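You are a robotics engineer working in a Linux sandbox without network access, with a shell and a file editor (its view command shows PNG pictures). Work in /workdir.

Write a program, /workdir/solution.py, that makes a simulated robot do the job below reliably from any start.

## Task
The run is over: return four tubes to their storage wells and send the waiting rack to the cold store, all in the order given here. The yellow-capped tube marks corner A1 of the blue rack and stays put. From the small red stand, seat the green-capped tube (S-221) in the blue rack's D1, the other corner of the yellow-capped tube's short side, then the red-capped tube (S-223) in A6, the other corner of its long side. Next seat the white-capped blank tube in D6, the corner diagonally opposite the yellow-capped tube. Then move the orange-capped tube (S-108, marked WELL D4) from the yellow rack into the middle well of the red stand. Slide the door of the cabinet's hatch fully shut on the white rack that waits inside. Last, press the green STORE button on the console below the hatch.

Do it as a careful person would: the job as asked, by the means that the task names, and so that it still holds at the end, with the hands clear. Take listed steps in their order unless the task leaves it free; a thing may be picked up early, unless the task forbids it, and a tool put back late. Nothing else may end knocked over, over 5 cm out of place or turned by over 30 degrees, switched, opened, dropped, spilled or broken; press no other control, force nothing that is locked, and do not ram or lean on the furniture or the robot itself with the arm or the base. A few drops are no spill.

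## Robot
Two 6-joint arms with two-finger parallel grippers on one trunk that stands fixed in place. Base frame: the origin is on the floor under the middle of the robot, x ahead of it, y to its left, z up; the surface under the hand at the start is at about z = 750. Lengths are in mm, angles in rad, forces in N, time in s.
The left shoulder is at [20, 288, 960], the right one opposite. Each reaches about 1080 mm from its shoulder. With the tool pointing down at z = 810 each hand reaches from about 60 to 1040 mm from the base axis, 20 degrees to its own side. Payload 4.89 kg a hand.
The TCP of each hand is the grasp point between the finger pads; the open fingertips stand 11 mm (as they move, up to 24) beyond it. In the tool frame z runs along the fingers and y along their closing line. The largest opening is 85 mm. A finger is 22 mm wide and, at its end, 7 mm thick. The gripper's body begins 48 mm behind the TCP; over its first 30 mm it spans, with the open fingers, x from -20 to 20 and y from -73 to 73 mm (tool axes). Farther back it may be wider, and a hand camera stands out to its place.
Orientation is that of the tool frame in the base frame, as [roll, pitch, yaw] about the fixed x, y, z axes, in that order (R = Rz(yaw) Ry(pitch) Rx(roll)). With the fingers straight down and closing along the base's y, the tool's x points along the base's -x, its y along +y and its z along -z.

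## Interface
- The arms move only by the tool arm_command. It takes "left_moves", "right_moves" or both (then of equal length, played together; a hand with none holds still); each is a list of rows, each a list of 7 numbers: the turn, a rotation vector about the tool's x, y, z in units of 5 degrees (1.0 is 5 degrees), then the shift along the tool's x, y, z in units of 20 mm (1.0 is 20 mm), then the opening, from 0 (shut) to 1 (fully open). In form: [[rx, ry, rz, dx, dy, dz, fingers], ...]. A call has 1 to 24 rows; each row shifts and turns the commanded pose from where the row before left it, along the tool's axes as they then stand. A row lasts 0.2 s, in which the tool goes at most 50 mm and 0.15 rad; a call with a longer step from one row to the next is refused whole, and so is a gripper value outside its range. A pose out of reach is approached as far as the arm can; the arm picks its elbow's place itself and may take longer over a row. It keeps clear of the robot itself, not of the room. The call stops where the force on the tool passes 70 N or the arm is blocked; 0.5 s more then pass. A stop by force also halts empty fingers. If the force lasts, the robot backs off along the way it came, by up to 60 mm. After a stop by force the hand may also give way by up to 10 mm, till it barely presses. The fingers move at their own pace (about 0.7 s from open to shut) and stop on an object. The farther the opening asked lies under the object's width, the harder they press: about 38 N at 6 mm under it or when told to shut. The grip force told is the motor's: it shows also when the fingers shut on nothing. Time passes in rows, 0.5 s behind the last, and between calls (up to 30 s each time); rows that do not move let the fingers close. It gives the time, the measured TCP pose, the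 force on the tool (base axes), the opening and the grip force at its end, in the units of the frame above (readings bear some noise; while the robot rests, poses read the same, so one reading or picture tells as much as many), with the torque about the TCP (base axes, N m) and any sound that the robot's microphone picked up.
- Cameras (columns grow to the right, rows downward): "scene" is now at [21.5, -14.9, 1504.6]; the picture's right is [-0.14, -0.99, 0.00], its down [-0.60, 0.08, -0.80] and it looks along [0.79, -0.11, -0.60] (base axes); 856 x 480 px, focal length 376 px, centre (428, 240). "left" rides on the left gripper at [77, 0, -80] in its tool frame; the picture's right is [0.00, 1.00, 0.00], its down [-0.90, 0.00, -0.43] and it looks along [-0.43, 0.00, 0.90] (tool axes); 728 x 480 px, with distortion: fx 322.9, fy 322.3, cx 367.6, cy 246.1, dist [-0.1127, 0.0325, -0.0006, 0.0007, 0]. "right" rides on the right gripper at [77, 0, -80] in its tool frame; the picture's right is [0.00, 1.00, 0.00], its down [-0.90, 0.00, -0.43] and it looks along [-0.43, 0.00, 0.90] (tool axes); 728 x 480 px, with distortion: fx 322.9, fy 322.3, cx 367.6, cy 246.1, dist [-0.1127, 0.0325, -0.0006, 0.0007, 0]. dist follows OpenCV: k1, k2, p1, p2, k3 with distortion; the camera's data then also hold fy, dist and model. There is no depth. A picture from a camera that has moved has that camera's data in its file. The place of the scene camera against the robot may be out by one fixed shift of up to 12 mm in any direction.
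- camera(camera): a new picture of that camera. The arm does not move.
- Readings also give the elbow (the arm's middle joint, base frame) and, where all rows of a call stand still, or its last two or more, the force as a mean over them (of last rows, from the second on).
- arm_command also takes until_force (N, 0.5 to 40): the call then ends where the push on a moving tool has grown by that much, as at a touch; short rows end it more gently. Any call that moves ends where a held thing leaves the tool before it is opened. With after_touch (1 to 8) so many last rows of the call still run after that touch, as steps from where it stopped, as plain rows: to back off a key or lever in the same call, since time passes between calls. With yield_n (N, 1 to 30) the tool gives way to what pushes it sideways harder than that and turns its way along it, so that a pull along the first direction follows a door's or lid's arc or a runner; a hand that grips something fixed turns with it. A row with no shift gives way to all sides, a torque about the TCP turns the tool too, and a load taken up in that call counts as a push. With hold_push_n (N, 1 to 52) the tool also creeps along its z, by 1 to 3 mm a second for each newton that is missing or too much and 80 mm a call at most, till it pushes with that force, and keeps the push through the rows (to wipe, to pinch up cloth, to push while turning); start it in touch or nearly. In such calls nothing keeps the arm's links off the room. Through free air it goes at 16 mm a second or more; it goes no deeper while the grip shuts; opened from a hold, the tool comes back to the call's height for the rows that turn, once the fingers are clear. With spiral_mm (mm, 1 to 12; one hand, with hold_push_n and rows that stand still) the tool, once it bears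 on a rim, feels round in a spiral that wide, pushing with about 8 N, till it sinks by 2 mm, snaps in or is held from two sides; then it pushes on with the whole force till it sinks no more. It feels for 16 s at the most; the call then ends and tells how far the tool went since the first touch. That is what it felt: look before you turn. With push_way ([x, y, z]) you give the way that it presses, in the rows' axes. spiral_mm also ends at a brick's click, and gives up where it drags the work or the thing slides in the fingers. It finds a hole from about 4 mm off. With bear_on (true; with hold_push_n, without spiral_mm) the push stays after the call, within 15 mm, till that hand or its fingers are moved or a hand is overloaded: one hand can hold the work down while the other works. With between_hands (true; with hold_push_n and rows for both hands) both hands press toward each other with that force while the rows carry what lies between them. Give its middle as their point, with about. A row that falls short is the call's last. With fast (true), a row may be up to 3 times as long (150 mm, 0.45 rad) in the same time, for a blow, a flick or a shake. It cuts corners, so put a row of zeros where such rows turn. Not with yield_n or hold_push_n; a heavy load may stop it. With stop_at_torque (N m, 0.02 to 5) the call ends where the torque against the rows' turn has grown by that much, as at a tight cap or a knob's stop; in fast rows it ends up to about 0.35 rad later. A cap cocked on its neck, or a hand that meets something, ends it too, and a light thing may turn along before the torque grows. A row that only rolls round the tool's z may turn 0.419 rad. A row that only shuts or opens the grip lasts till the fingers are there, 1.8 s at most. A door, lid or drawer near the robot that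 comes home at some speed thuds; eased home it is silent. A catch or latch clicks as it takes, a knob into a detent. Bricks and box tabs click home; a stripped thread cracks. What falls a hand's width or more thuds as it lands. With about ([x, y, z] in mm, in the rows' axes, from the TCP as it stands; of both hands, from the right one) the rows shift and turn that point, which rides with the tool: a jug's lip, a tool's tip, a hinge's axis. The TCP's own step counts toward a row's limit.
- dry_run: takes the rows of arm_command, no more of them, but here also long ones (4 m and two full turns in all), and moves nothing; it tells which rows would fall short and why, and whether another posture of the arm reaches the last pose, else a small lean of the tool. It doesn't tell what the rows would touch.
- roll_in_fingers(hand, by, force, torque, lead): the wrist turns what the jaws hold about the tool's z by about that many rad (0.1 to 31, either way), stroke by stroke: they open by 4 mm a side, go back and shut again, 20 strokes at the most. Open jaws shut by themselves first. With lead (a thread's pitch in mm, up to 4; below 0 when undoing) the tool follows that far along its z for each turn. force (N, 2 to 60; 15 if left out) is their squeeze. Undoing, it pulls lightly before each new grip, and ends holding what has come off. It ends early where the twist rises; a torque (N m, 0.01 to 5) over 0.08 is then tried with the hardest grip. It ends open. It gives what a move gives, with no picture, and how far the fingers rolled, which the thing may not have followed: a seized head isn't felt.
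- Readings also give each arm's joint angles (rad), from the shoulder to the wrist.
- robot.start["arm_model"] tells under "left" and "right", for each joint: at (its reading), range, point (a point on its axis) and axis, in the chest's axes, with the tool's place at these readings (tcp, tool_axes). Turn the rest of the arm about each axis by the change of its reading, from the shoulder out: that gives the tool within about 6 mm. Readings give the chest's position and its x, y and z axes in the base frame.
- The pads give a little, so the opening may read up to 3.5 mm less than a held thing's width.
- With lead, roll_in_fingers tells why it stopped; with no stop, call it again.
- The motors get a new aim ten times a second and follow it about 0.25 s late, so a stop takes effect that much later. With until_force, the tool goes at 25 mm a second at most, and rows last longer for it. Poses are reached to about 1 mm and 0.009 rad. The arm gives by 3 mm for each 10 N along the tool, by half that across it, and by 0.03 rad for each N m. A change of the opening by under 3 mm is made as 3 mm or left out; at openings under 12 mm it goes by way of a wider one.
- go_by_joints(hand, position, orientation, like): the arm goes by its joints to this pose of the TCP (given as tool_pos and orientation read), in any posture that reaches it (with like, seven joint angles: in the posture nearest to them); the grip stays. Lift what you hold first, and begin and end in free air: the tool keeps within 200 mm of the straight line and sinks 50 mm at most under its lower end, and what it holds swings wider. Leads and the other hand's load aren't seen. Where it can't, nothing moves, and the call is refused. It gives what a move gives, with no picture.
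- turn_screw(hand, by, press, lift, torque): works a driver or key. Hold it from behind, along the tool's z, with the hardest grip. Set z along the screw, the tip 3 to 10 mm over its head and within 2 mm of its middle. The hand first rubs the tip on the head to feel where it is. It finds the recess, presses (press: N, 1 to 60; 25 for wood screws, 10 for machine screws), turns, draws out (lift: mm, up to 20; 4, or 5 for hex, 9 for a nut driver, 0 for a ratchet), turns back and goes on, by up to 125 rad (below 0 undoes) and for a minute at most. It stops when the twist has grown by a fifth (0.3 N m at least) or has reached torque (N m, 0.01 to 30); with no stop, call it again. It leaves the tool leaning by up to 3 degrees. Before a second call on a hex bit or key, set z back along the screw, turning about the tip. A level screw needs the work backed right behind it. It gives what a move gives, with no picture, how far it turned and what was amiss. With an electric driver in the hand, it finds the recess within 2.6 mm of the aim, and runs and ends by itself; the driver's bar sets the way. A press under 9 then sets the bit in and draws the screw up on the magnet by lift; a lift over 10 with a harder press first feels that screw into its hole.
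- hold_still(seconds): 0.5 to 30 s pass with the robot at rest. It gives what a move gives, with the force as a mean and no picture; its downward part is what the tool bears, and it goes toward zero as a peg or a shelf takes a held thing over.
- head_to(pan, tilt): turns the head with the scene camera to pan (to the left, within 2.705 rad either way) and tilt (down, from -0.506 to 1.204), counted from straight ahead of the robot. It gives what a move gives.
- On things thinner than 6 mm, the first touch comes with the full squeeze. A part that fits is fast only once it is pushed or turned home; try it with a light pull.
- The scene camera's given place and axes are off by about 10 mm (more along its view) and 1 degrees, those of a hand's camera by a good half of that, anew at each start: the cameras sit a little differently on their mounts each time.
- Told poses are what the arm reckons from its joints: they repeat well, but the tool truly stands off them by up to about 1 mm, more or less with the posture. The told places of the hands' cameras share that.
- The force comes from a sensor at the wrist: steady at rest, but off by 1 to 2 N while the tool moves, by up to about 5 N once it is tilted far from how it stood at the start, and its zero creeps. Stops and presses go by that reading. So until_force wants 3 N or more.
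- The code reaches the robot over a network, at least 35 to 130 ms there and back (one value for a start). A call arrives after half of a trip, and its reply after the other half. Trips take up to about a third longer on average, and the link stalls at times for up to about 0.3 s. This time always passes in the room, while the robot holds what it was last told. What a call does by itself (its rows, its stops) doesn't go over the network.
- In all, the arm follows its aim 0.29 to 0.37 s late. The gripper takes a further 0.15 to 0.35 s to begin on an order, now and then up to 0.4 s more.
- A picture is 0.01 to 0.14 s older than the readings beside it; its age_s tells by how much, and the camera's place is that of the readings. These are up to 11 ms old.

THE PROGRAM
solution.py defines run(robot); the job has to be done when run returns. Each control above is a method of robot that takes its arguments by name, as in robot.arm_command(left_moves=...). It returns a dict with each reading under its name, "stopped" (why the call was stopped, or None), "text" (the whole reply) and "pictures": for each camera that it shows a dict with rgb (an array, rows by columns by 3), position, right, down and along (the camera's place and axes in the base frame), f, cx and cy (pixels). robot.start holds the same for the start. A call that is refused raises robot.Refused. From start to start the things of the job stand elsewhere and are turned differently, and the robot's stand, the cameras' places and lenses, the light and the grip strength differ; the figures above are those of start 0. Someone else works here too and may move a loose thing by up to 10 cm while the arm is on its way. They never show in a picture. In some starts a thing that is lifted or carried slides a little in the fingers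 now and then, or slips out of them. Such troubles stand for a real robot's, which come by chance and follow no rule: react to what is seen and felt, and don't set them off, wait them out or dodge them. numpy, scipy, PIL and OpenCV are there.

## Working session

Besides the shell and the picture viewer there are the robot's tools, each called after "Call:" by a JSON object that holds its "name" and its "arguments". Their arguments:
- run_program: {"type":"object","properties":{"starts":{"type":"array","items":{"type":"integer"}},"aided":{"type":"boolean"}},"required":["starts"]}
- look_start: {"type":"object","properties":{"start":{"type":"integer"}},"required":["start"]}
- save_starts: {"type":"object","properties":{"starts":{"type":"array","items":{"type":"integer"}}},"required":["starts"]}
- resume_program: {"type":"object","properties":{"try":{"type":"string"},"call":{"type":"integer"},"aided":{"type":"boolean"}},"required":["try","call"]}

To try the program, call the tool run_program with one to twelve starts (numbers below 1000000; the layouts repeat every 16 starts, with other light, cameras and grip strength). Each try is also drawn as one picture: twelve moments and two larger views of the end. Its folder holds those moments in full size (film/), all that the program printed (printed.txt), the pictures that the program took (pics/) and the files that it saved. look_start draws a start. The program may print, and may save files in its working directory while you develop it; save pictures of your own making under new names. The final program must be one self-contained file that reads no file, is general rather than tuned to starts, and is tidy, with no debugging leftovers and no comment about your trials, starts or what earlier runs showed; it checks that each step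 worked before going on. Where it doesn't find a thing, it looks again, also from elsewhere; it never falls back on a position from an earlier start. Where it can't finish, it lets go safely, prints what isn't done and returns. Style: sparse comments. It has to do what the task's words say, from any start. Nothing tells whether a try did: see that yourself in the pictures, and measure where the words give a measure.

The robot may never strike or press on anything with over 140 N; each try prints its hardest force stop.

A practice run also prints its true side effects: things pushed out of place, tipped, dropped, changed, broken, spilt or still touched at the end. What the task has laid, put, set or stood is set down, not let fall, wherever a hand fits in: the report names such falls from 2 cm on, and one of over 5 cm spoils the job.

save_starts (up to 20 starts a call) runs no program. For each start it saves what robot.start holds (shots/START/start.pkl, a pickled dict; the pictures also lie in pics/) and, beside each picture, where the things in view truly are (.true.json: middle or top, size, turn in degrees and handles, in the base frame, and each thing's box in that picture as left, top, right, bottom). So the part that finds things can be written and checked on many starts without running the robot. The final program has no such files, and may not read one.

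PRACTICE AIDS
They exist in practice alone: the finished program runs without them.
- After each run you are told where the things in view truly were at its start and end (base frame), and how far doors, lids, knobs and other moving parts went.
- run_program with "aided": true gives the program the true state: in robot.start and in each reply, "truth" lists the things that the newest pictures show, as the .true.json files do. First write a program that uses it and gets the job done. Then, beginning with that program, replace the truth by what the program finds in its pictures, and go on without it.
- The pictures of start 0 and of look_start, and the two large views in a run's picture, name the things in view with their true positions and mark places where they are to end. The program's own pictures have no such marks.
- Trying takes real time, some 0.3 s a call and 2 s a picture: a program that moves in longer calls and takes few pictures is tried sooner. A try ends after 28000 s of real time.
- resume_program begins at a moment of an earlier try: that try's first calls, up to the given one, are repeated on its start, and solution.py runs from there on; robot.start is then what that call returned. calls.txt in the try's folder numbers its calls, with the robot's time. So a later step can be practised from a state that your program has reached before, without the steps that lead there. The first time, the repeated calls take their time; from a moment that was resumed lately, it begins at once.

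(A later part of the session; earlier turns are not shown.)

```bash
cd /workdir && cat src/g_job.py
```

```text
# ---------------------------------------------------------------- the job

# Heights of the TCP over the bench.
OVERVIEW = 330.0
SURVEY = 290.0
LOOK = 135.0
HOVER = 88.0

TUBE_OPENING = 0.35


class Job:
    def __init__(self, robot):
        self.robot = robot
        self.blue = Holder("blue rack", "blue", (125, 83, 26), 18, (6, 4))
        self.yellow = Holder("yellow rack", "yellow", (125, 83, 26), 18, (6, 4))
        self.stand = Holder("red stand", "red", (88, 36, 24), 28, (3, 1))
        self.holders = (self.blue, self.yellow, self.stand)
        self.arm = None
        self.bench = BENCH
        self.calibrated = False
        self.middle = None
        self.first_survey = None
        self.used_wells = []
        self.hatch = None
        self.facing = None

    def above(self, point, height):
        return np.array([point[0], point[1], self.bench + height])

    def look(self, point, yaw, height=LOOK, back=40.0, pitch=0.0):
        self.arm.go(self.above(point, height) + back * heading(yaw), yaw, pitch)
        return self.arm.view()

    def head_view(self, pan, tilt):
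        self.robot.head_to(pan=pan, tilt=tilt)
        return View(self.robot.camera(camera="scene")["pictures"]["scene"])

    def prepare(self):
        """Takes both hands out of the head's sight, finds the holders and chooses the arm."""
        arms = [Arm(self.robot, side) for side in ("right", "left")]
        for arm in arms:
            arm.go(np.array([280.0, arm.sign * 330.0, 1350.0]), 0.0, 0.0, 1.0)
        self.hatch = self.find_hatch()
        for pan, tilt in ((0.0, 0.85), (0.45, 0.9), (-0.45, 0.9)):
            view = self.head_view(pan, tilt)
            for holder in self.holders:
                if holder.pose is None:
                    holder.pose = next((point * [1, 1, 0] for point in holder.spot(view)), None)
            seen = [holder.pose for holder in self.holders if holder.pose is not None]
            if len(seen) == len(self.holders):
                break
        if not seen:
            raise Failed("no rack is seen")
        self.middle = np.mean(seen, 0)
        trace("spots", *seen)
        self.arm = arms[1] if self.middle[1] > -40 else arms[0]
        self.calibrate()
        self.first_survey = self.survey()

    def calibrate(self):
        """Corrects the hand camera's mount from views of the blue rack."""
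        side = self.arm.sign * np.pi / 2
        poses = ((-side, 150, 40, 0), (0, 150, 40, 0), (0, 150, -20, 0.35), (side, 150, 90, -0.35), (side, LOOK, 40, 0))
        for _ in range(4):
            self.examine(self.blue, -side)
            views = [self.look(self.blue.centre, *pose) for pose in poses]
            fits = [(view, self.blue.fit(view, self.blue.centre, 40, False)) for view in views]
            fits = [(view, fit) for view, fit in fits if fit]
            if len(fits) < 4:
                continue
            mount, bench, misfit, pose = calibrate(*zip(*fits), self.blue)
            trace("calibration", mount[:3], np.degrees(mount[3:]), bench, misfit, pose)
            if misfit < 0.7:
                self.arm.mount, self.bench, self.blue.pose, self.calibrated = mount, bench, pose, True
                for holder in self.holders:
                    holder.bench = bench
                return
        raise Failed("the hand camera's views of the blue rack don't agree")

    # ------------------------------------------------------------ finding

    def survey(self):
        """Views of the whole work area from three sides."""
        self.arm.opening = 1.0
        return [self.look(self.middle, self.arm.sign * yaw, SURVEY, -60.0) for yaw in (-np.pi / 2, 0.0, np.pi / 2)]

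    def guesses(self, holder):
        """Where a holder was last seen, then what looks from higher up suggest."""
        middle = self.middle
        if holder.pose is not None:
            middle = holder.centre
            yield middle
        for offset in ((-40, 0, 0), (-40, 160, 0), (-40, -160, 0), (120, 0, 0)):
            spots = holder.spot(self.look(middle + offset, 0.0, OVERVIEW, 0.0))
            yield from sorted(spots, key=lambda spot: norm((spot - middle)[:2]))[:2]

    def examine(self, holder, yaw):
        """Measures a holder from just above it, and returns that view."""
        for near in self.guesses(holder):
            for _ in range(3):
                view = self.look(near, yaw)
                fit = holder.fit(view, near, 110, self.calibrated)
                if fit is None:
                    break
                holder.pose = fit[0]
                if norm((holder.centre - near)[:2]) < (20 if self.calibrated else 50):
                    return view
                near = holder.centre
        raise Failed(f"the {holder.name} isn't seen")

    def still_there(self, holder, view):
        fit = holder.refine(view, holder.pose)
        if fit is None or np.abs(holder.place(holder.wells, fit[0]) - holder.place(holder.wells)).max() > 4:
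            return False
        holder.pose = fit[0]
        return True

    def work_yaw(self, holder):
        """At the stand the fingers close across the row of tubes."""
        if holder is self.stand and holder.pose is not None and holder.pose[2] != 0:
            easy = 0.3 * self.arm.sign
            return easy + wrap(holder.pose[2] - easy, np.pi)
        return self.arm.sign * np.pi / 2

    def find_cap(self, holder, colour, looks=3):
        """Index of the well that has the tube with this cap, or None."""
        for yaw in (self.work_yaw(holder), 0.0, -self.arm.sign * np.pi / 2)[:looks]:
            shares = cap_shares(self.examine(holder, yaw), holder, colour)
            trace("cap", holder.name, colour, shares.argmax(), np.sort(shares)[-2:])
            if shares.max() > 0.85:
                return int(shares.argmax())
        return None

    def corner_well(self, long, short):
        """The blue rack's corner well that lies across (-1) or level with (1) A1 along each side."""
        first = self.find_cap(self.blue, "yellow")
        if first is None or (np.abs(self.blue.wells[first]) < self.blue.wells.max(0)).any():
            raise Failed("no yellow cap is seen in a corner of the blue rack")
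        return int(norm(self.blue.wells - self.blue.wells[first] * [long, short], axis=1).argmin())

    def middle_well(self):
        self.examine(self.stand, self.work_yaw(self.stand))
        return 1

    # ------------------------------------------------------------ tubes

    def rise(self):
        arm = self.arm
        if arm.hold is None and arm.opening == 0:
            arm.grip(TUBE_OPENING)
        if arm.position[2] < self.bench + LOOK - 5:
            arm.go(self.above(arm.position, LOOK))

    def lift_by_cap(self, top):
        arm = self.arm
        arm.go(top + (FINGERTIP + 6) * UP)
        arm.go(top + PLAIN_HOLD[2] * UP, step=4, until_force=5)
        arm.grip(0.0)
        if not 11 < arm.width < 15.5:
            raise Failed("the fingers did not close on a cap")
        arm.hold = PLAIN_HOLD
        self.rise()

    def take(self, holder, well):
        arm = self.arm
        arm.go(self.above(holder.mouth(well), HOVER), self.work_yaw(holder), 0.0, TUBE_OPENING)
        if not self.still_there(holder, arm.view()):
            raise Failed(f"the {holder.name} isn't where it was seen")
        self.used_wells.append(holder.mouth(well))
        self.lift_by_cap(self.above(holder.mouth(well), CAP_TOP))

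    def line_up(self, holder, well):
        """Brings the held tube upright over a well, by pictures that show both."""
        arm = self.arm
        arm.go(holder.mouth(well) + 34 * UP - arm.axes @ tube_foot(arm.hold))
        for _ in range(4):
            pitch = arm.hold[3] if abs(arm.hold[3]) > 0.05 else 0.0
            foot = holder.mouth(well) + 13 * UP
            arrived = arm.move(foot - tool_axes(arm.yaw, pitch) @ tube_foot(arm.hold), pitch=pitch, until_force=5)
            if not arrived:
                arm.go(arm.aim + 10 * UP)
            view = arm.view()
            if not self.still_there(holder, view):
                raise Failed(f"the {holder.name} isn't where it was seen")
            arm.hold = fit_hold(view, arm.position, arm.axes)
            trace("hold", arm.hold, 1)
            miss = (holder.mouth(well) - arm.to_base(tube_foot(arm.hold)))[:2]
            trace("miss", miss)
            if arrived and norm(miss) < 4 and abs(arm.hold[3] - pitch) < 0.055:
                return
        raise Failed("the tube doesn't line up with the well")

    def seat(self, holder, well):
        arm = self.arm
        self.line_up(holder, well)
        # Pictures tell least along the camera's view, so a tube that meets the rim feels for the well that way.
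        for offset in (0.0, 2.5, -2.5):
            start = holder.mouth(well) + 7 * UP + offset * heading(arm.yaw) - arm.axes @ tube_foot(arm.hold)
            arm.go(start)
            if arm.move(start - 13 * UP, step=2, until_force=4):
                arm.move(start - (11 + holder.height) * UP, step=3, until_force=4)
            depth = holder.top - arm.to_base(tube_foot(arm.hold))[2]
            trace("seated", holder.height - depth)
            if depth > holder.height / 2:
                arm.grip(TUBE_OPENING)
                self.rise()
                return
            arm.go(np.array([*arm.position[:2], start[2]]))
        raise Failed("the tube doesn't go into the well")

    def find_tube(self, colour, holders):
        for looks in (1, 3):
            for holder in holders:
                well = self.find_cap(holder, colour, looks)
                if well is not None:
                    return holder, well
        return None, None

    def transfer(self, colour, source, target, find_well):
        arm, holders, trouble = self.arm, [source], None
        for _ in range(8):
            try:
                self.rise()
                if arm.hold is CROSS_HOLD or arm.hold is CORNER_HOLD:
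                    self.set_down(arm.yaw, arm.pitch)
                if arm.hold is None and not (isinstance(trouble, Slipped) and self.pick_up_loose()):
                    holder, well = self.find_tube(colour, holders)
                    if holder is target and well == find_well():
                        return
                    if holder is not None:
                        self.take(holder, well)
                    elif not self.pick_up_loose():
                        raise Failed("the tube isn't seen")
                well = find_well()
                self.used_wells.append(target.mouth(well))
                self.seat(target, well)
                if self.find_cap(target, colour) == well:
                    return
                raise Failed("the tube isn't seen in its well")
            except Failed as failure:
                print(f"The {colour} tube: {failure}.")
                trace("FAILED", failure)
                trouble = failure
                holders = sorted(self.holders, key=lambda holder: (holder is not source, holder is not target))
        raise trouble

    # ------------------------------------------------------------ a dropped tube

    def pick_up_loose(self):
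        """Finds a tube outside the wells and takes it by its cap; tells whether there was one."""
        for holder in self.holders:
            self.examine(holder, self.work_yaw(holder))
        views = self.survey()
        for view, earlier in zip(views, self.first_survey):
            for mouth in self.used_wells:
                view.hide(sleeve(mouth, self.above(mouth, CAP_TOP + 2), 12))
            view.keep_changes(earlier, self.bench + 13)
        middle, axis = find_loose_tube(views, self.holders, self.middle)
        if middle is None:
            return False
        if axis[2] == 0:
            middle = self.stand_up(self.lay_clear(middle, np.arctan2(axis[1], axis[0])))
        self.arm.go(self.above(middle, LOOK), self.arm.sign * np.pi / 2, 0.0, TUBE_OPENING)
        self.lift_by_cap(middle + (TUBE_LENGTH / 2 + 2) * UP)
        return True

    def set_down(self, yaw, pitch):
        """Lowers what is held onto the free bench before the holders; returns where the TCP let go."""
        arm = self.arm
        front = min(holder.place(holder.rim)[:, 0].min() for holder in self.holders if holder.pose is not None)
        spot = np.array([front - 75, self.middle[1]])
        arm.go(self.above(spot, LOOK))
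        arm.go(self.above(spot, 85), yaw, pitch)
        arm.move(self.above(spot, FINGERTIP - 2), step=2.5, until_force=3)
        left_at = arm.position
        arm.grip((arm.width + 16) / 85)
        arm.go(arm.aim + 70 * UP)
        arm.go(arm.aim, pitch=0.0)
        return left_at

    def pinch(self, point, yaw, pitch, width, hold):
        """Comes down with the TCP to a point and closes the fingers; tells whether they met that width."""
        arm = self.arm
        arm.go(point + 70 * UP, yaw, pitch, (width + 15) / 85)
        if arm.move(point, until_force=4):
            arm.grip(0.0)
            if width - 0.8 < arm.width < width + 2.5:
                arm.hold = hold
                return True
            arm.grip((max(arm.width, width) + 15) / 85)
        arm.go(point + 70 * UP)
        arm.go(arm.aim, pitch=0.0)
        return False

    def lay_clear(self, middle, angle):
        """Moves a lying tube to free bench, along y. Where no finger fits beside it, it is taken end to end."""
        across = heading(angle + np.pi / 2)
        for quarter, aside, width in ((0, 0, 2 * TUBE_RADIUS), (1, 7, TUBE_LENGTH - 1), (1, -7, TUBE_LENGTH - 1)):
            yaw = wrap(angle + quarter * np.pi / 2, np.pi)
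            if self.pinch(middle + aside * across + CROSS_HOLD[2] * UP, yaw, 0.0, width, CROSS_HOLD):
                self.rise()
                offset = -aside * across @ self.arm.axes
                left_at = self.set_down((1 - quarter) * np.copysign(np.pi / 2, yaw), 0.0)
                return self.above(left_at + self.arm.axes @ offset, CAP_RADIUS)
        raise Failed("the fingers don't get hold of the fallen tube")

    def stand_up(self, middle):
        """Takes the cap, which is the thicker end, with a slanted hand, and tips the hand over the other way."""
        for yaw in (np.pi / 2, -np.pi / 2):
            top = middle + TUBE_LENGTH / 2 * heading(yaw)
            slant = CORNER_HOLD[3]
            if self.pinch(top - tool_axes(yaw, -slant) @ CORNER_HOLD[:3], yaw, -slant, 2 * CAP_RADIUS, CORNER_HOLD):
                self.rise()
                left_at = self.set_down(yaw, slant)
                return self.above(left_at + self.arm.axes @ CORNER_HOLD[:3], TUBE_LENGTH / 2)
        raise Failed("the fingers don't find the fallen tube's cap")

    # ------------------------------------------------------------ cabinet

    def find_hatch(self):
        for pan, tilt in ((0.0, 0.25), (0.3, 0.15), (-0.3, 0.15), (0.0, 0.05)):
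            hatch = spot_hatch(self.head_view(pan, tilt))
            if hatch is not None:
                return hatch
        raise Failed("the hatch isn't seen")

    def door_view(self, point, distance):
        """A view of a point on the cabinet from its own height."""
        pitch = np.pi / 2 - 0.24
        eye = point - distance * heading(self.facing)
        self.arm.go(eye - tool_axes(self.facing, pitch) @ CAMERA, self.facing, pitch, 1.0)
        return self.arm.view()

    def stereo(self, point, distance):
        across = 65 * heading(self.facing + np.pi / 2)
        return [self.door_view(point + side * across, distance) for side in (1, -1)]

    def find_handle(self):
        """The middle of the handle's plate, the way that the door shuts, and how far."""
        for distance, drop in ((400, 25), (430, -10), (370, 50)):
            views = self.stereo(self.hatch - drop * UP, distance)
            self.facing = wall_facing(views, self.hatch, self.facing)
            ahead = heading(self.facing)
            centres = [self.hatch - 50 * UP + depth * ahead for depth in np.arange(-130, 150, 6.0)]
            plate = find_plate(views, centres, self.facing, 140)
            for _ in range(2):
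                if plate is None:
                    break
                views, before = self.stereo(plate + 15 * UP, 360), plate
                plate = find_plate(views, [plate + depth * ahead for depth in range(-35, 36, 5)], self.facing, 25)
                if plate is not None and norm(plate - before) < 12:
                    way = closing_way(views[0], plate, self.facing)
                    return plate, way, door_gap(max(views, key=lambda view: view.position @ way), plate, way)
        raise Failed("the door's handle isn't seen")

    def slide_door(self, plate, way, gap):
        """Returns where the handle was left, and whether the door was felt to stop."""
        arm, ahead, home = self.arm, heading(self.facing), False
        grip = plate - GRIP_STANDOFF * ahead
        arm.go(grip - 55 * ahead, self.facing, np.pi / 2, 0.6 if gap > 30 else 0.4)
        if arm.move(grip, step=4, until_force=6):
            arm.grip(0.0)
        if 6 < arm.width < 14:
            if gap < 20 or arm.move(arm.aim + (gap - 14) * way, until_force=15, yield_n=6):
                arm.move(arm.aim + 40 * way, step=2, until_force=15, yield_n=6)
            home = bool(arm.stopped) and arm.width > 6
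            plate = plate + ((arm.position - plate) @ way - 2) * way
        arm.grip(0.4)
        arm.go(arm.aim - 70 * ahead)
        return plate, home

    def shut_hatch(self):
        self.facing = np.arctan2(self.hatch[1], self.hatch[0])
        self.arm.go(self.hatch - 400 * heading(self.facing) - 190 * UP, 0.0, 0.0, 1.0)
        plate, way, gap = self.find_handle()
        for _ in range(4):
            trace("door", plate, way, self.facing, gap)
            plate, home = self.slide_door(plate, way, gap)
            view = self.door_view(plate, 300)
            lag, gap = door_lag(view, plate, way), door_gap(view, plate, way)
            trace("shut?", home, lag, gap)
            if home and lag < 4 and gap < 4:
                return
            plate, way, gap = self.find_handle() if gap > 25 else (plate - lag * way, way, gap + lag)
        raise Failed("the door isn't seen to be shut")

    def find_button(self):
        below = self.hatch - 280 * heading(self.facing)
        for sideways in (0, 200, -200):
            point = below + sideways * heading(self.facing + np.pi / 2)
            button = find_store_button(self.look(point, self.facing, 300, 0), self.above(point, BUTTON_TOP), 330)
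            if button is not None:
                button = find_store_button(self.look(button, self.facing, 150, 20), button, 90)
            if button is not None:
                return button
        raise Failed("the STORE button isn't seen")

    def press_store(self):
        arm = self.arm
        arm.go(self.hatch - 300 * heading(self.facing) - 190 * UP, pitch=0.0)
        for force in (12, 16):
            button = self.find_button()
            trace("button", button)
            arm.grip(0.0)
            arm.go(button + (FINGERTIP + 14) * UP)
            arm.move(button + (FINGERTIP - 9) * UP, step=2, until_force=force)
            clicked = "click" in arm.heard
            arm.go(self.above(button, 200))
            arm.grip(1.0)
            if clicked:
                return
        raise Failed("the button did not click")

    def let_go(self):
        """Sets a held tube down, opens the fingers and draws the hand back."""
        arm = self.arm
        if arm is None:
            return
        with suppress(Failed, self.robot.Refused):
            if arm.hold is not None:
                self.rise()
                self.set_down(arm.yaw, arm.pitch)
        with suppress(Failed, self.robot.Refused):
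            arm.grip(max(arm.opening, (arm.width + 16) / 85 if arm.width < 60 else 1.0))
            arm.move(arm.aim - 70 * arm.aim_axes[:, 2], until_force=15)


def run(robot):
    job = Job(robot)
    steps = [
        ("find the racks", job.prepare),
        ("green tube to D1", lambda: job.transfer("green", job.stand, job.blue, lambda: job.corner_well(1, -1))),
        ("red tube to A6", lambda: job.transfer("red", job.stand, job.blue, lambda: job.corner_well(-1, 1))),
        ("white tube to D6", lambda: job.transfer("white", job.stand, job.blue, lambda: job.corner_well(-1, -1))),
        ("orange tube to the stand", lambda: job.transfer("orange", job.yellow, job.stand, job.middle_well)),
        ("shut the hatch", job.shut_hatch),
        ("press STORE", job.press_store),
    ]
    for number, (name, step) in enumerate(steps):
        trace("=====", name)
        try:
            step()
        except Exception as failure:
            __import__("traceback").print_exc()  # DEV
            job.let_go()
            print(f"Stopped: {failure}. Not done: {', '.join(name for name, _ in steps[number:])}.")
            return
    print("All steps are done.")
```

```bash
cd /workdir && cat src/a_head.py src/b_view.py src/c_holder.py
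```

```text
"""Returns four tubes to their wells, slides the hatch shut and presses STORE."""
from contextlib import suppress

import cv2
import numpy as np
from numpy.linalg import norm
from scipy.optimize import least_squares
from scipy.spatial.transform import Rotation

UP = np.array([0.0, 0.0, 1.0])

# Sizes in mm.
BENCH = 750.0
FINGERTIP = 24.0
CAMERA = np.array([77.0, 0.0, -80.0])
TUBE_LENGTH = 49.0
TUBE_RADIUS = 6.0
CAP_RADIUS = 6.8
CAP_HEIGHT = 10.0
WELL_FLOOR = 3.0
WELL_RADIUS = 7.2
CAP_TOP = WELL_FLOOR + TUBE_LENGTH

# Hue range in degrees and saturation range.
HUES = {
    "red": (-18, 12, 0.42, 1),
    "orange": (13, 35, 0.42, 1),
    "yellow": (38, 68, 0.46, 1),
    "green": (95, 172, 0.28, 1),
    "blue": (192, 240, 0.38, 1),
    "beige": (25, 62, 0.09, 0.4),
    "white": (0, 360, 0, 0.2),
}
TINTS = {
    "red": (1.0, -0.5, -0.5),
    "orange": (1.0, 0.0, -1.0),
    "yellow": (0.5, 0.5, -1.0),
    "green": (-0.7, 1.0, -0.3),
    "blue": (-0.7, -0.3, 1.0),
}


class Failed(Exception):
    pass


class Slipped(Failed):
    pass


def trace(*parts):  # DEV
    LOG.append(" ".join(str(np.round(np.asarray(p, float), 2).tolist()) if isinstance(p, (float, np.floating, np.ndarray)) else str(p) for p in parts))  # DEV


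LOG = []  # DEV
SHOTS = []  # DEV


def unit(v):
    return np.asarray(v, float) / norm(v, axis=-1, keepdims=True)


def heading(angle):
    return np.array([np.cos(angle), np.sin(angle), 0.0])


def turn(rotvec):
    return Rotation.from_rotvec(rotvec).as_matrix()


def wrap(angle, period=2 * np.pi):
    return (angle + period / 2) % period - period / 2


def has_colour(rgb, name):
    rgb = np.asarray(rgb, np.float32)
    hsv = cv2.cvtColor(rgb.reshape(-1, 1, 3), cv2.COLOR_RGB2HSV).reshape(rgb.shape)
    hue, saturation, value = np.moveaxis(hsv, -1, 0)
    low, high, least, most = HUES[name]
    return ((hue - low) % 360 <= high - low) & (least <= saturation) & (saturation <= most) & (value > (28 if most == 1 else 70))


def blobs(mask):
    """Connected parts of a mask as (rows, columns), the largest first."""
    count, labels, stats, _ = cv2.connectedComponentsWithStats(mask.astype(np.uint8))
    for k in 1 + np.argsort(-stats[1:count, cv2.CC_STAT_AREA])[:12]:
        yield np.nonzero(labels == k)


def disc(size):
    return cv2.getStructuringElement(cv2.MORPH_ELLIPSE, (size, size))


def opened(mask, size):
    return cv2.morphologyEx(mask.astype(np.uint8), cv2.MORPH_OPEN, disc(size)) > 0


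def closed(mask, size):
    return cv2.morphologyEx(mask.astype(np.uint8), cv2.MORPH_CLOSE, disc(size)) > 0


# ---------------------------------------------------------------- pictures

class View:
    """A white-balanced picture with its camera; mount corrects the camera's given pose."""

    def __init__(self, picture, mount=np.zeros(6)):
        rgb = picture["rgb"].astype(np.float32)
        pixels = rgb[::4, ::4].reshape(-1, 3)
        high, low = pixels.max(1), pixels.min(1)
        grey = pixels[(high > 60) & (high < 245) & (low > 0.62 * high)]
        cast = np.median(grey / grey.mean(1, keepdims=True), 0) if len(grey) > 50 else np.ones(3)
        self.rgb = cv2.GaussianBlur(rgb / cast.astype(np.float32), (0, 0), 0.7)
        self.focal = np.array([picture["f"], picture.get("fy", picture["f"])])
        self.centre = np.array([picture["cx"], picture["cy"]]) - 0.5
        self.dist = np.array(picture.get("dist", np.zeros(5)), float)
        self.given_position = np.array(picture["position"], float)
        self.given_axes = np.column_stack([picture[k] for k in ("right", "down", "along")])
        self.clear = np.ones(rgb.shape[:2], np.float32)
        self.set_mount(mount)

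    def set_mount(self, mount):
        self.position = self.given_position + self.given_axes @ mount[:3]
        self.axes = self.given_axes @ turn(mount[3:])

    def project(self, points):
        q = (np.asarray(points, float) - self.position) @ self.axes
        depth = np.maximum(q[..., 2], 1e-3)
        x, y = q[..., 0] / depth, q[..., 1] / depth
        r2 = x * x + y * y
        k1, k2, p1, p2, k3 = self.dist
        radial = 1 + r2 * (k1 + r2 * (k2 + r2 * k3))
        uv = np.stack([x * radial + 2 * p1 * x * y + p2 * (r2 + 2 * x * x),
                       y * radial + 2 * p2 * x * y + p1 * (r2 + 2 * y * y)], -1)
        return np.where((r2 < 4)[..., None], uv * self.focal + self.centre, -1e3)

    def rays(self, uv):
        """Camera-frame rays through pixels."""
        xy = ((np.asarray(uv, float) - self.centre) / self.focal).reshape(-1, 1, 2)
        xy = cv2.undistortPoints(xy, np.eye(3), self.dist).reshape(-1, 2)
        return np.column_stack([xy, np.ones(len(xy))])

    def meet(self, rays, point, normal=UP):
        """Where camera-frame rays meet a plane."""
        rays = rays @ self.axes.T
        return self.position + rays * ((point - self.position) @ normal / (rays @ normal))[:, None]

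    def sample(self, points):
        """Colours at a 2-D array of points, and whether each is in plain sight."""
        uv = self.project(points).astype(np.float32)
        return (cv2.remap(self.rgb, uv, None, cv2.INTER_LINEAR),
                cv2.remap(self.clear, uv, None, cv2.INTER_LINEAR) > 0.99)

    def hide_dark_fingers(self):
        dark = opened(self.rgb.max(2) < 0.45 * np.percentile(self.rgb.max(2), 75), 5)
        dark &= np.ptp(self.rgb, axis=2) < 14 + 0.2 * self.rgb.max(2)
        dark[:270] = False
        _, labels = cv2.connectedComponents(closed(dark, 9).astype(np.uint8))
        fingers = np.isin(labels, np.setdiff1d(labels[-3], [0]))
        self.clear[cv2.dilate(fingers.astype(np.uint8), disc(7)) > 0] = 0

    def hide(self, points):
        hull = cv2.convexHull(np.round(self.project(points)).astype(np.int32))
        cv2.fillConvexPoly(self.clear, hull, 0)

    def keep_changes(self, earlier, height):
        """Replaces the colours by how much they differ, 0 to 1, from an earlier view from the same place."""
        pixels = np.dstack(np.indices(self.clear.shape)[::-1])
        old, clear = earlier.sample(self.meet(self.rays(pixels), height * UP).reshape(self.rgb.shape))
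        drift = cv2.medianBlur(np.clip(self.rgb - old + 128, 0, 255).astype(np.uint8), 51) - np.float32(128)
        new = self.rgb - drift
        excess = np.maximum(new - cv2.dilate(old, disc(3)), cv2.erode(old, disc(3)) - new).max(2)
        change = np.sqrt(np.tanh(np.maximum(excess - 3, 0) / 25)) * clear * self.clear
        self.rgb = cv2.morphologyEx(change.astype(np.float32), cv2.MORPH_CLOSE, disc(5))


def plane_grid(origin, first, second, half, step):
    """Points of a plane; rows run along first, columns along second."""
    a, b = (np.arange(-int(h / step), int(h / step) + 1) * step for h in half)
    return origin + a[:, None, None] * first + b[None, :, None] * second


def level_grid(origin, half, step):
    return plane_grid(origin, heading(0), heading(np.pi / 2), (half, half), step)


def sleeve(first, second, radius):
    """Points round both ends of a nearly upright line."""
    return np.array([end + radius * heading(angle) for end in (first, second) for angle in np.arange(8) * np.pi / 4])


def find_edges(view, points, normals, tint, reach):
    """Offsets along the normals where the tint (or, with None, any colour) falls most steeply."""
    steps = np.linspace(-reach - 0.8, reach + 0.8, 33)
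    rgb, clear = view.sample(points[:, None] + steps[:, None] * normals[:, None])
    if tint is None:
        tint = unit(rgb[:, :12].mean(1) - rgb[:, -12:].mean(1) + 1e-3)[:, None]
    level = cv2.GaussianBlur((rgb * tint).sum(2).astype(np.float32), (7, 1), 1.2)
    fall = level[:, :-6] - level[:, 6:]
    best = fall.argmax(1)
    inner = np.clip(best, 1, fall.shape[1] - 2)
    before, peak, after = (fall[np.arange(len(fall)), inner + k] for k in (-1, 0, 1))
    shift = 0.5 * (before - after) / np.minimum(before - 2 * peak + after, -1e-6)
    offsets = steps[inner + 3] + np.clip(shift, -1, 1) * (steps[1] - steps[0])
    return offsets, np.where(best == inner, peak, 0.0), clear.all(1)


# ---------------------------------------------------------------- racks and stand

class Holder:
    """A block with wells. Its pose is x, y and the heading of its long side."""

    def __init__(self, name, colour, size, pitch, counts):
        self.name, self.colour = name, colour
        self.half, self.height = np.array(size[:2]) / 2, size[2]
        long, short = ((np.arange(n) - (n - 1) / 2) * pitch for n in counts)
        self.wells = np.array([(a, b) for a in long for b in short])
        self.pose = None
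        self.bench = BENCH

        angles = np.arange(16) * np.pi / 8
        ring = np.column_stack([np.cos(angles), np.sin(angles)])
        points = [well + WELL_RADIUS * ring for well in self.wells]
        normals = [-ring] * len(self.wells)
        for normal in np.array([(1, 0), (-1, 0), (0, 1), (0, -1)]):
            side = np.abs(normal[::-1])
            run = np.linspace(-1, 1, int(side @ self.half)) * (side @ self.half - 4)
            points.append(normal * self.half + run[:, None] * side)
            normals.append(np.tile(normal, (len(run), 1)))
        self.rim, self.rim_normals = np.vstack(points), np.vstack(normals)
        self.is_outline = np.arange(len(self.rim)) >= len(ring) * len(self.wells)

    @property
    def top(self):
        return self.bench + self.height

    @property
    def centre(self):
        return np.array([*self.pose[:2], self.top])

    def place(self, local, pose=None):
        x, y, angle = self.pose if pose is None else pose
        return np.array([x, y, self.top]) + np.asarray(local) @ [heading(angle), heading(angle + np.pi / 2)]

    def mouth(self, well):
        return self.place(self.wells[well])

    def local(self, points, pose=None):
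        x, y, angle = self.pose if pose is None else pose
        return (points - [x, y, 0]) @ np.column_stack([heading(angle), heading(angle + np.pi / 2)])

    def spot(self, view):
        """Rough middles of the patches that have this holder's colour and size."""
        grid = plane_grid(np.array([640.0, 0.0, self.top]), heading(0), heading(np.pi / 2), (360, 660), 3.0)
        rgb, clear = view.sample(grid)
        mask = opened(closed(has_colour(rgb, self.colour) & clear, 7), 5)
        found = []
        for rows, columns in blobs(mask):
            points = grid[rows, columns]
            sides = np.sort(cv2.minAreaRect(points[:, :2].astype(np.float32))[1])[::-1]
            share = 9.0 * len(rows) / (4 * self.half.prod())
            if 0.5 < share < 3.2:
                found.append((np.abs(sides - 2 * self.half - 12).sum(), points.mean(0)))
        return [point for _, point in sorted(found, key=lambda f: f[0])]

    def match(self, view, near, reach):
        """The pose whose top face covers the holder's colour best."""
        step, radius = 1.5, norm(self.half) + 6
        grid = level_grid(np.array([*near[:2], self.top]), reach + radius, step)
        rgb, clear = view.sample(grid)
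        tint = rgb @ np.float32(TINTS[self.colour])
        mine = has_colour(rgb, self.colour) & clear
        if mine.sum() * step ** 2 < 500:
            return None
        face = np.clip((tint / np.percentile(tint[mine], 75) - 0.5) / 0.3, 0, 1) * mine
        face, clear = face.astype(np.float32), clear.astype(np.float32)

        patch = level_grid(np.zeros(3), radius, step)
        best = (-np.inf, None)
        for angle in np.radians(np.arange(0, 180, 3)):
            local = self.local(patch, (0, 0, angle))
            outside = (np.abs(local) - self.half).max(2)
            nearest = np.abs(np.abs(local)[..., None] - np.abs(self.wells).T).min(3)
            solid = (outside < 0) & (norm(nearest, axis=2) > WELL_RADIUS)
            weights = np.where(solid, 2.0, -1.0 * (outside < 6)).astype(np.float32)
            score = (cv2.matchTemplate(face, weights, cv2.TM_CCORR)
                     - 0.7 * cv2.matchTemplate(clear, solid.astype(np.float32), cv2.TM_CCORR))
            row, column = np.unravel_index(score.argmax(), score.shape)
            if score[row, column] > best[0]:
                point = grid[row + len(patch) // 2, column + len(patch) // 2]
                best = (score[row, column], np.array([*point[:2], angle]))
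        return best[1]

    def rim_rays(self, view, pose, lift, reach):
        """Rays to the rim as it is seen near a pose, their rim indices, and which points were looked for."""
        points = self.place(self.rim, pose) + lift * UP
        normals = self.place(self.rim_normals, (0, 0, pose[2])) * [1, 1, 0]
        offsets, fall, clear = find_edges(view, points, normals, TINTS[self.colour], reach)
        towards = view.position - points
        side_width = (towards * normals).sum(1) / towards[:, 2] * self.height
        usable = clear & ~(self.is_outline & (side_width > -0.5) & (side_width < 2 * reach + 1))
        strong = fall > max(3.0, 0.3 * np.percentile(fall * usable, 90))
        index = np.nonzero(usable & strong)[0]
        return view.rays(view.project(points + offsets[:, None] * normals))[index], index, usable

    def rim_errors(self, view, pose, lift, rays, index):
        seen = self.local(view.meet(rays, (self.top + lift) * UP), pose)
        return ((seen - self.rim[index]) * self.rim_normals[index]).sum(1)

    def refine(self, view, pose, calibrated=True):
        """The pose that fits the rim's edges, with the rays to them and their indices; None where few fit."""
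        x, stiffness = np.r_[pose, 0.0], 3.0 if calibrated else 0.01
        for search in (3.0, 3.0, 1.8, 1.8):
            rays, index, sought = self.rim_rays(view, x[:3], x[3], search)
            if len(index) < 25:
                return None
            for _ in range(2):
                weights = 1 / np.sqrt(1 + (self.rim_errors(view, x[:3], x[3], rays, index) / (search / 3)) ** 2)
                x = least_squares(
                    lambda x: np.r_[self.rim_errors(view, x[:3], x[3], rays, index) * weights, stiffness * x[3]],
                    x, x_scale=[1, 1, 0.02, 3]).x
        good = np.abs(self.rim_errors(view, x[:3], x[3], rays, index)) < 1.0
        rays, index = rays[good], index[good]
        normals = self.rim_normals[index]
        firmness = np.linalg.eigvalsh(normals.T @ normals)[0]
        outline = self.is_outline[index].sum() / max(self.is_outline[sought].sum(), 1)
        trace("  fit", self.name, x, len(index), sought.sum(), firmness, outline)
        if len(index) < 0.45 * sought.sum() or outline < 0.55 or firmness < 6:
            return None
        return x[:3], rays, index

    def fit(self, view, near, reach, calibrated=True):
        pose = self.match(view, near, reach)
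        if pose is None:
            return None
        if self.pose is not None:
            pose[2] = self.pose[2] + wrap(pose[2] - self.pose[2], np.pi)
        return self.refine(view, pose, calibrated)


def calibrate(views, fits, holder):
    """The camera's mount, the bench height and the misfit, from several views of one holder."""
    spread = np.array([4, 4, 8, 0.01, 0.01, 0.01, 3])

    def errors(x):
        parts = []
        for view, (_, rays, index) in zip(views, fits):
            view.set_mount(x[:6])
            parts.append(holder.rim_errors(view, x[7:], BENCH + x[6] - holder.bench, rays, index))
        return parts

    x = least_squares(lambda x: np.concatenate(errors(x) + [2 * x[:7] / spread]),
                      np.r_[np.zeros(7), fits[-1][0]], x_scale=np.r_[spread, 4, 4, 0.02]).x
    misfit = max(np.sqrt(np.mean(part ** 2)) for part in errors(x))
    return x[:6], BENCH + x[6], misfit, x[7:]
```

```bash
cd /workdir && cat src/d_tube.py src/e_cabinet.py src/f_arm.py; cat dev/d2.py dev/d3.py dev/lg.py
```

```text
# ---------------------------------------------------------------- tubes

def cap_shares(view, holder, colour):
    """For each well, the share of a seated tube's cap top that shows the colour."""
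    ring = np.array([heading(angle) for angle in np.arange(10) * np.pi / 5])
    mouths = holder.place(holder.wells)[:, None] + np.vstack([1.5 * ring, 3.2 * ring, 4.6 * ring])
    shares = 0.0
    for shift in (np.zeros(3), *(2.5 * ring)):
        rgb, clear = view.sample(mouths + shift + (CAP_TOP - holder.height) * UP)
        shares = np.maximum(shares, (has_colour(rgb, colour) & clear).mean(1))
    if colour == holder.colour:
        # The holder's own face can pass for a cap, but an empty well is dark.
        face, shown = view.sample(holder.place(holder.rim - 2.5 * holder.rim_normals)[None])
        shares *= view.sample(mouths)[0].max(2).mean(1) > 0.52 * np.median(face[shown].max(1))
    return shares


# A hold is the tool-frame x, y, z of a held tube's cap top, the tube's lean and its side lean.
PLAIN_HOLD = np.array([0.0, 0.0, 2.5, 0.0, 0.0])
CROSS_HOLD = np.array([-TUBE_LENGTH / 2, 0.0, FINGERTIP - 5, np.pi / 2, 0.0])
CORNER_HOLD = np.array([-10.4, 0.0, 16.4, np.pi / 4, 0.0])

# Arcs of a held tube: distance from the cap's top, radius, side (+1 faces the camera).
TUBE_ARCS = ((TUBE_LENGTH, TUBE_RADIUS, 1), (9.1, 6.6, 1), (0.0, 6.2, 1), (0.0, 6.6, -1))


def tube_arcs(holds, count):
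    """Tool-frame points and normals of the arcs."""
    holds = np.atleast_2d(holds)[:, None]
    angles = np.linspace(-1.15, 1.15, count)[None, :, None]
    lean, side_lean = holds[..., 3], holds[..., 4]
    axis = np.stack([np.sin(lean), side_lean, np.cos(lean)], -1)
    front = np.stack([np.cos(lean), 0 * lean, -np.sin(lean)], -1)
    points, normals = [], []
    for along, radius, side in TUBE_ARCS:
        normals.append(side * np.cos(angles) * front + np.sin(angles) * np.array([0, 1, 0]))
        points.append(holds[..., :3] + along * axis + radius * normals[-1])
    return np.concatenate(points, 1), np.concatenate(normals, 1)


def tube_axis(hold):
    return unit([np.sin(hold[3]), hold[4], np.cos(hold[3])])


def tube_foot(hold):
    return hold[:3] + TUBE_LENGTH * tube_axis(hold)


def fit_hold(view, position, axes):
    """How a tube sits in the fingers."""
    def to_base(points):
        return points @ axes.T + position

    spread = np.array([1.5, 1.5, 8, 0.15, 0.01])
    shifts = np.meshgrid(np.arange(-7, 7.1, 0.7), 0, np.arange(-6, 19, 1.5), np.radians(np.arange(-24, 25, 1.0)), 0)
    shifts = np.column_stack([shift.ravel() for shift in shifts])
    best = (-np.inf, None)
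    for sideways in (-1.2, 0.0, 1.2):
        holds = PLAIN_HOLD + shifts + [0, sideways, 0, 0, 0]
        points, normals = tube_arcs(holds, 7)
        inside, outside = (view.sample(to_base(points + k * normals))[0] for k in (-0.8, 0.8))
        step = norm(inside - outside, axis=2)
        step[:, :7] = np.maximum(0.5 * step[:, :7], 1.7 * (inside[:, :7].min(2) - outside[:, :7].min(2)))
        score = (step / (step + 20)).mean(1) - 0.006 * norm((holds - PLAIN_HOLD) / spread, axis=1)
        if score.max() > best[0]:
            best = (score.max(), holds[score.argmax()])

    hold, count = best[1], 15
    for reach in (1.6, 1.0):
        points, normals = (a[0] for a in tube_arcs(hold, count))
        offsets, fall, _ = find_edges(view, to_base(points), normals @ axes.T, None, reach)
        rays = view.rays(view.project(to_base(points + offsets[:, None] * normals))) @ view.axes.T @ axes
        eye = (view.position - position) @ axes

        def errors(hold):
            points, normals = (a[0] for a in tube_arcs(hold, count))
            axis = tube_axis(hold)
            seen = eye + rays * ((points - eye) @ axis / (rays @ axis))[:, None]
            return ((seen - points) * normals).sum(1)

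        for _ in range(2):
            weights = np.minimum(fall / 15, 1) / np.sqrt(1 + (errors(hold) / 0.6) ** 2)
            hold = least_squares(lambda h: np.r_[errors(h) * weights, (h - PLAIN_HOLD) / spread],
                                 hold, x_scale=spread).x
    return hold


def tube_contrast(view, middles, axis):
    """How much more change a view shows on tubes with these middles than around them."""
    across = np.cross(axis, unit(middles - view.position))
    slant = norm(across, axis=1, keepdims=True) + 0.01
    line = middles[:, None] + np.linspace(-21, 21, 8)[:, None] * axis
    inside, beside = (np.hstack([line + side * (across / slant)[:, None] for side in (-offset, offset)])
                      for offset in (3.5, 9.0))
    reach = TUBE_LENGTH / 2 + (3 + TUBE_RADIUS * np.sqrt(np.maximum(1 - slant ** 2, 0))) / slant
    beyond = np.stack([middles - reach * axis, middles + reach * axis] * 2, 1)
    return view.sample(inside)[0].mean(1) - view.sample(np.hstack([beside, beyond]))[0].mean(1)


def find_loose_tube(views, holders, near):
    """Middle and axis of a tube that stands or lies on the bench or on a holder, by views of what has changed."""
    def on_holder(points):
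        return np.any([(np.abs(holder.local(points)) < holder.half).all(-1) for holder in holders], 0)

    bench, top = holders[0].bench, holders[0].top
    level = [heading(angle) for angle in np.radians(np.arange(0, 180, 5))]
    best = (0.3, None, None)
    for support in (bench, top):
        for height, axes in ((TUBE_LENGTH / 2, [UP]), (CAP_RADIUS, level)):
            grid = level_grid(np.array([*near[:2], support + height]), 260, 1.3)
            change = cv2.blur(sum(view.sample(grid)[0] for view in views), (7, 7))
            if support == top:
                change *= on_holder(grid)
            middles = grid.reshape(-1, 3)[np.argsort(-change.ravel())[:1200]]
            for axis in axes:
                scores = np.mean([tube_contrast(view, middles, axis) for view in views], 0)
                if scores.max() > best[0]:
                    best = (scores.max(), middles[scores.argmax()], axis)
    trace("loose", *best)
    _, middle, axis = best
    in_well = middle is not None and middle[2] < top and axis[2] > 0 and on_holder(middle)
    return (None, None) if in_well else (middle, axis)


# ---------------------------------------------------------------- hatch and console

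PLATE = (183.0, 31.0)
OPENING = (360.0, 275.0)
GRIP_STANDOFF = 55.0
DOOR_EDGE = 34.0
BUTTON_TOP = 52.0
BUTTON_SPACING = 40.0


def wall_grid(centre, facing, half, step):
    """An upright plane that is seen along the heading `facing`; rows run down, columns to the right."""
    return plane_grid(centre, -UP, heading(facing - np.pi / 2), half, step)


def spot_hatch(view):
    """Rough middle of the opening in the hatch's beige frame; its apparent size gives the distance."""
    for rows, columns in blobs(opened(has_colour(view.rgb, "beige"), 3)):
        inside = np.zeros(view.clear.shape, np.uint8)
        cv2.fillConvexPoly(inside, cv2.convexHull(np.column_stack([columns, rows]).astype(np.int32)), 1)
        inside[rows, columns] = 0
        for down, across in blobs(opened(inside, 11)):
            rays = view.rays(np.column_stack([across, down])) @ view.axes.T
            rays /= norm(rays[:, :2], axis=1, keepdims=True)
            width, height = 12 ** 0.5 * np.std([np.arctan2(rays[:, 1], rays[:, 0]), rays[:, 2]], axis=1)
            middle = view.position + rays.mean(0) * np.sqrt(np.prod(OPENING) / (width * height))
            trace("hatch", middle, width, height, len(down) / len(rows))
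            if len(down) > 0.2 * len(rows) and 1.0 < height / width < 2.0 and np.hypot(*middle[:2]) < 1400:
                return middle
    return None


def wall_facing(views, centre, guess):
    """The heading at which the cabinet's level edges come out level."""
    def sharpness(angle):
        total = 0.0
        for view in views:
            rgb, clear = view.sample(wall_grid(centre, angle, (300, 230), 1.5))
            edges = np.diff(np.log(rgb.mean(2) + 20), axis=0) * cv2.erode(clear.astype(np.uint8), disc(5))[1:]
            total += (np.clip(edges, -0.08, 0.08).sum(1) ** 4).sum()
        return total

    for step, count in ((0.03, 18), (0.005, 6)):
        guess = max(guess + step * np.arange(-count, count + 1), key=sharpness)
    return guess


def plate_scores(view, grid, step):
    """At each grid point, how well a darker plate of the handle's size stands out from a plain grey face."""
    rgb, clear = view.sample(grid)
    level = np.log(rgb.mean(2) + 10)
    tall, wide = (int(round(size / 2 / step)) for size in PLATE)
    sides = []
    for axis, reach, window in ((0, tall, (2 * wide - 1, 1)), (1, wide, (1, 2 * tall - 1))):
        rise = np.roll(level, -round(2.6 / step + 0.3), axis) - np.roll(level, round(2.6 / step + 0.3), axis)
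        rise = cv2.blur(np.tanh(rise / 0.12), window)
        sides += [np.roll(rise, -reach, axis), -np.roll(rise, reach, axis)]

    gap, band = round(5 / step), round(9 / step)
    ring = np.pad(np.zeros((2 * (tall + gap) + 1, 2 * (wide + gap) + 1), np.float32), band, constant_values=1)

    def around(values):
        return cv2.filter2D(values.astype(np.float32), -1, ring / ring.sum(), borderType=cv2.BORDER_CONSTANT)

    unevenness = np.sqrt(np.maximum(around(level ** 2) - around(level) ** 2, 0))
    colourful = around(np.ptp(rgb, axis=2) / (rgb.max(2) + 10))
    score = 0.7 * np.mean(sides, 0) + 0.3 * np.min(sides, 0)
    score -= 3 * np.maximum(unevenness - 0.08, 0) + 3 * np.maximum(colourful - 0.06, 0)
    return np.where(around(clear) > 0.97, score, -1.0)


def find_plate(views, centres, facing, reach):
    """Middle of the handle's plate; it is sought in the upright planes through the given centres."""
    for step in (1.7, 1.0):
        best = (-np.inf, None)
        for centre in centres:
            grid = wall_grid(centre, facing, np.array(PLATE) / 2 + 16 + reach, step)
            score = np.mean([plate_scores(view, grid, step) for view in views], 0)
            index = np.unravel_index(score.argmax(), score.shape)
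            if score[index] > best[0]:
                best = (score[index], grid[index])
        centres, reach = [best[1] + depth * heading(facing) for depth in np.arange(-7, 7.1)], 8
    trace("plate", *best)
    return best[1] if best[0] > 0.53 else None


def closing_way(view, plate, facing):
    """Direction from the handle to the side where the hatch stands open."""
    def strip(way, near, far):
        return view.sample(plane_grid(plate + (near + far) / 2 * way, UP, way, (80, (far - near) / 2), 2.0))[0]

    ways = [heading(facing + np.pi / 2), heading(facing - np.pi / 2)]
    door = np.median([strip(way, 20, 30) for way in ways], (0, 1, 2))
    return max(ways, key=lambda way: np.abs(strip(way, 42, 80) - door).mean())


def door_gap(view, plate, way):
    """How far the door's leading edge stands from the frame."""
    rgb, _ = view.sample(plane_grid(plate + 170 * way, UP, way, (80, 170), 1.0))
    frame = np.convolve(has_colour(np.median(rgb, 0), "beige"), np.ones(20), "valid") > 19.5
    return (frame.argmax() if frame.any() else len(frame)) - DOOR_EDGE


def door_lag(view, plate, way):
    """How far the handle stands short of the given place, by the trailing edge of its plate."""
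    points = plate - PLATE[1] / 2 * way + np.linspace(-70, 70, 29)[:, None] * UP
    return np.median(find_edges(view, points, np.tile(-way, (len(points), 1)), (-1, -1, -1), 9)[0])


def find_store_button(view, near, reach):
    """Middle of the top of the green button that has the blue one beside it."""
    grid = level_grid(near, reach, 1.0)
    rgb, clear = view.sample(grid)

    def buttons(colour):
        mask = opened(closed(has_colour(rgb, colour) & clear, 7), 7)
        return [grid[rows, columns].mean(0) for rows, columns in blobs(mask) if 110 < len(rows) < 560]

    blues = buttons("blue")
    pairs = [(abs(norm(green - blue) - BUTTON_SPACING), green) for green in buttons("green") for blue in blues]
    error, green = min(pairs, key=lambda pair: pair[0], default=(np.inf, None))
    return green if error < 6 else None


# ---------------------------------------------------------------- arm

def tool_axes(yaw, pitch):
    """The fingers point down at pitch 0, and along the heading yaw at pitch pi/2."""
    return turn(yaw * UP) @ turn([0, -pitch, 0]) @ np.diag([-1.0, 1.0, -1.0])


def spin_between(first, second):
    return Rotation.from_matrix(first.T @ second).as_rotvec()


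class Arm:
    """One arm. Rows count from the commanded pose, so that is tracked beside the measured one."""

    def __init__(self, robot, side):
        self.robot, self.side = robot, side
        self.sign = 1 if side == "left" else -1
        self.mount = np.zeros(6)
        self.opening = 1.0
        self.hold = None
        self.read(robot.start)
        self.aim, self.aim_axes = self.position, self.axes

    def read(self, reply):
        self.position = np.array(reply[f"{self.side}_tool_pos"], float)
        self.axes = Rotation.from_euler("xyz", reply[f"{self.side}_orientation"]).as_matrix()
        self.width = reply[f"{self.side}_gripper_width"]
        self.stopped = reply.get("stopped")
        self.heard = str(reply.get("heard"))
        trace("     ", reply["time_s"], self.position, "w", self.width, reply[f"{self.side}_finger_force"], reply[f"{self.side}_force"], self.stopped or "", reply.get("heard") or "")

    def send(self, rows, **options):
        rows = [[float(value) for value in row] for row in rows]
        self.read(self.robot.arm_command(**{f"{self.side}_moves": rows}, **options))

    @property
    def yaw(self):
        return np.arctan2(-self.aim_axes[0, 1], self.aim_axes[1, 1])

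    @property
    def pitch(self):
        return np.arctan2(self.aim_axes[:, 2] @ heading(self.yaw), -self.aim_axes[2, 2])

    def to_base(self, points):
        return self.position + points @ self.axes.T

    def move(self, position, yaw=None, pitch=None, opening=None, step=40.0, **options):
        """Goes in a straight line, and tells whether it got to the end."""
        if opening is not None:
            self.opening = opening
        angles = np.array([self.yaw, self.pitch])
        change = np.array([self.yaw if yaw is None else yaw, self.pitch if pitch is None else pitch]) - angles
        shift, skew = position - self.aim, spin_between(tool_axes(*angles), self.aim_axes)
        count = int(np.ceil(max(norm(shift) / step, (norm(change) + norm(skew)) / 0.11, 1)))
        rows, axes = [], self.aim_axes
        for k in range(1, count + 1):
            before, axes = axes, tool_axes(*(angles + change * k / count)) @ turn(skew * (1 - k / count))
            rows.append([*np.degrees(spin_between(before, axes)) / 5, *shift @ before / count / 20, self.opening])
        for first in range(0, count, 24):
            self.send(rows[first:first + 24], **options)
            if self.stopped:
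                break
        arrived = not self.stopped and norm(self.position - position) < 6 and norm(spin_between(axes, self.axes)) < 0.1
        trust = 0.35 if arrived else 1.0
        self.aim = position + trust * (self.position - position)
        self.aim_axes = axes @ turn(trust * spin_between(axes, self.axes))
        self.check_hold()
        return arrived

    def go(self, position, yaw=None, pitch=None, opening=None, **options):
        if not self.move(position, yaw, pitch, opening, **options):
            raise Failed(f"the hand did not get to its place ({self.stopped or 'out of reach'})")

    def grip(self, opening):
        self.opening = opening
        if opening > 0:
            self.hold = None
        self.send([[0, 0, 0, 0, 0, 0, opening]])

    def check_hold(self):
        if self.hold is not None and self.width < 8:
            self.hold = None
            raise Slipped("the tube slipped out of the fingers")

    def view(self):
        picture = self.robot.camera(camera=self.side)["pictures"][self.side]
        view = View(picture, self.mount)
        SHOTS.append((picture, self.position, self.axes, self.mount, self.hold))  # DEV
        trace("   pic", len(SHOTS) - 1)
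        if self.pitch < 1.2:
            view.hide_dark_fingers()
        else:
            view.clear[420:] = 0
        if self.hold is not None:
            view.hide(self.to_base(sleeve(self.hold[:3], tube_foot(self.hold) + 2 * tube_axis(self.hold), 9)))
        return view




def DEV_RUN(robot):
    """Drops each tube once on its way."""
    rng = np.random.default_rng(int(abs(robot.start["left_tool_pos"][0]) * 10) + SEED)
    real_transfer, real_lift, real_view = Job.transfer, Job.lift_by_cap, Arm.view
    state = {}

    def transfer(self, colour, source, target, find_well):
        state.update(due=True, target=target)
        trace("COLOUR", colour)
        real_transfer(self, colour, source, target, find_well)

    def lift(self, top):
        real_lift(self, top)
        if state.pop("due", False):
            arm, target = self.arm, state["target"]
            end = self.above(target.centre, LOOK) + 40 * heading(self.work_yaw(target))
            start = arm.position.copy()
            arm.go(start + rng.uniform(0.15, 0.9) * (end - start))
            hold, arm.hold = arm.hold, None
            arm.go(arm.aim + 0.15 * (end - start), opening=0.3, step=rng.uniform(4, 12))
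            arm.grip(0.0)
            arm.hold = hold
            truth = robot.camera(camera=arm.side)["truth"]
            trace("DROP", [(t["name"], t["centre"], t.get("tilt")) for t in (truth["things"] if isinstance(truth, dict) else truth) if t["name"] in ("sample tube", "blank tube", "tube cap")])
            arm.check_hold()

    Job.transfer, Job.lift_by_cap = transfer, lift
    Job.shut_hatch = Job.press_store = lambda self: None
    _run(robot)


SEED = 2


def DEV_RUN(robot):
    """Crooked grips and holders that are not where they were seen."""
    rng = np.random.default_rng(int(abs(robot.start["left_tool_pos"][0]) * 10) + SEED)
    real_lift, real_take, real_seat, real_transfer = Job.lift_by_cap, Job.take, Job.seat, Job.transfer
    state = {}

    def shove(holder):
        d = rng.uniform(8, 100) * heading(rng.uniform(0, 6.3))
        d[2] = rng.uniform(-0.3, 0.3)
        holder.pose = holder.pose + d
        trace("SHOVE", holder.name, d)

    def transfer(self, colour, *args):
        state.update(take=rng.random() < 0.6, seat=rng.random() < 0.6)
        trace("COLOUR", colour)
        real_transfer(self, colour, *args)

    def lift(self, top):
        arm = self.arm
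        pitch, up, fore = rng.uniform(-0.3, 0.3), rng.uniform(0, 14), rng.uniform(-4, 4)
        trace("CROOKED", pitch, up, fore)
        top = top + up * UP + (fore - 12 * pitch) * heading(arm.yaw)
        arm.go(top + 30 * UP, pitch=pitch)
        real_lift(self, top)
        arm.go(arm.aim, pitch=0.0)

    def take(self, holder, well):
        if state.pop("take", False):
            shove(holder)
        real_take(self, holder, well)

    def seat(self, holder, well):
        if state.pop("seat", False):
            shove(holder)
        real_seat(self, holder, well)

    Job.lift_by_cap, Job.take, Job.seat, Job.transfer = lift, take, seat, transfer
    Job.shut_hatch = Job.press_store = lambda self: None
    _run(robot)


SEED = 5
import sys,glob,re
for d in sorted(glob.glob(f'/workdir/runs/{sys.argv[1]}*')):
    L=open(d+'/log.txt').read().split('\n'); g=lambda k:[l for l in L if l.startswith(k)]
    print(d.split('/')[-1],'cal',[l.split('] ')[2].split(' [')[0] for l in g('calibration')],'hold',[re.findall(r'-?\d+\.\d+',l)[:4]+l.split()[-1:] for l in g('hold') if abs(float(re.findall(r'-?\d+\.\d+',l)[2])-3)>1.2 or abs(float(re.findall(r'-?\d+\.\d+',l)[3]))>0.03 or float(l.split()[-1])<0.8],'seat',[l.split()[1] for l in g('seated')],'plate',[l.split()[1] for l in g('plate')],g('shut?'),[l[7:] for l in g('button')],g('FAILED'))
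```

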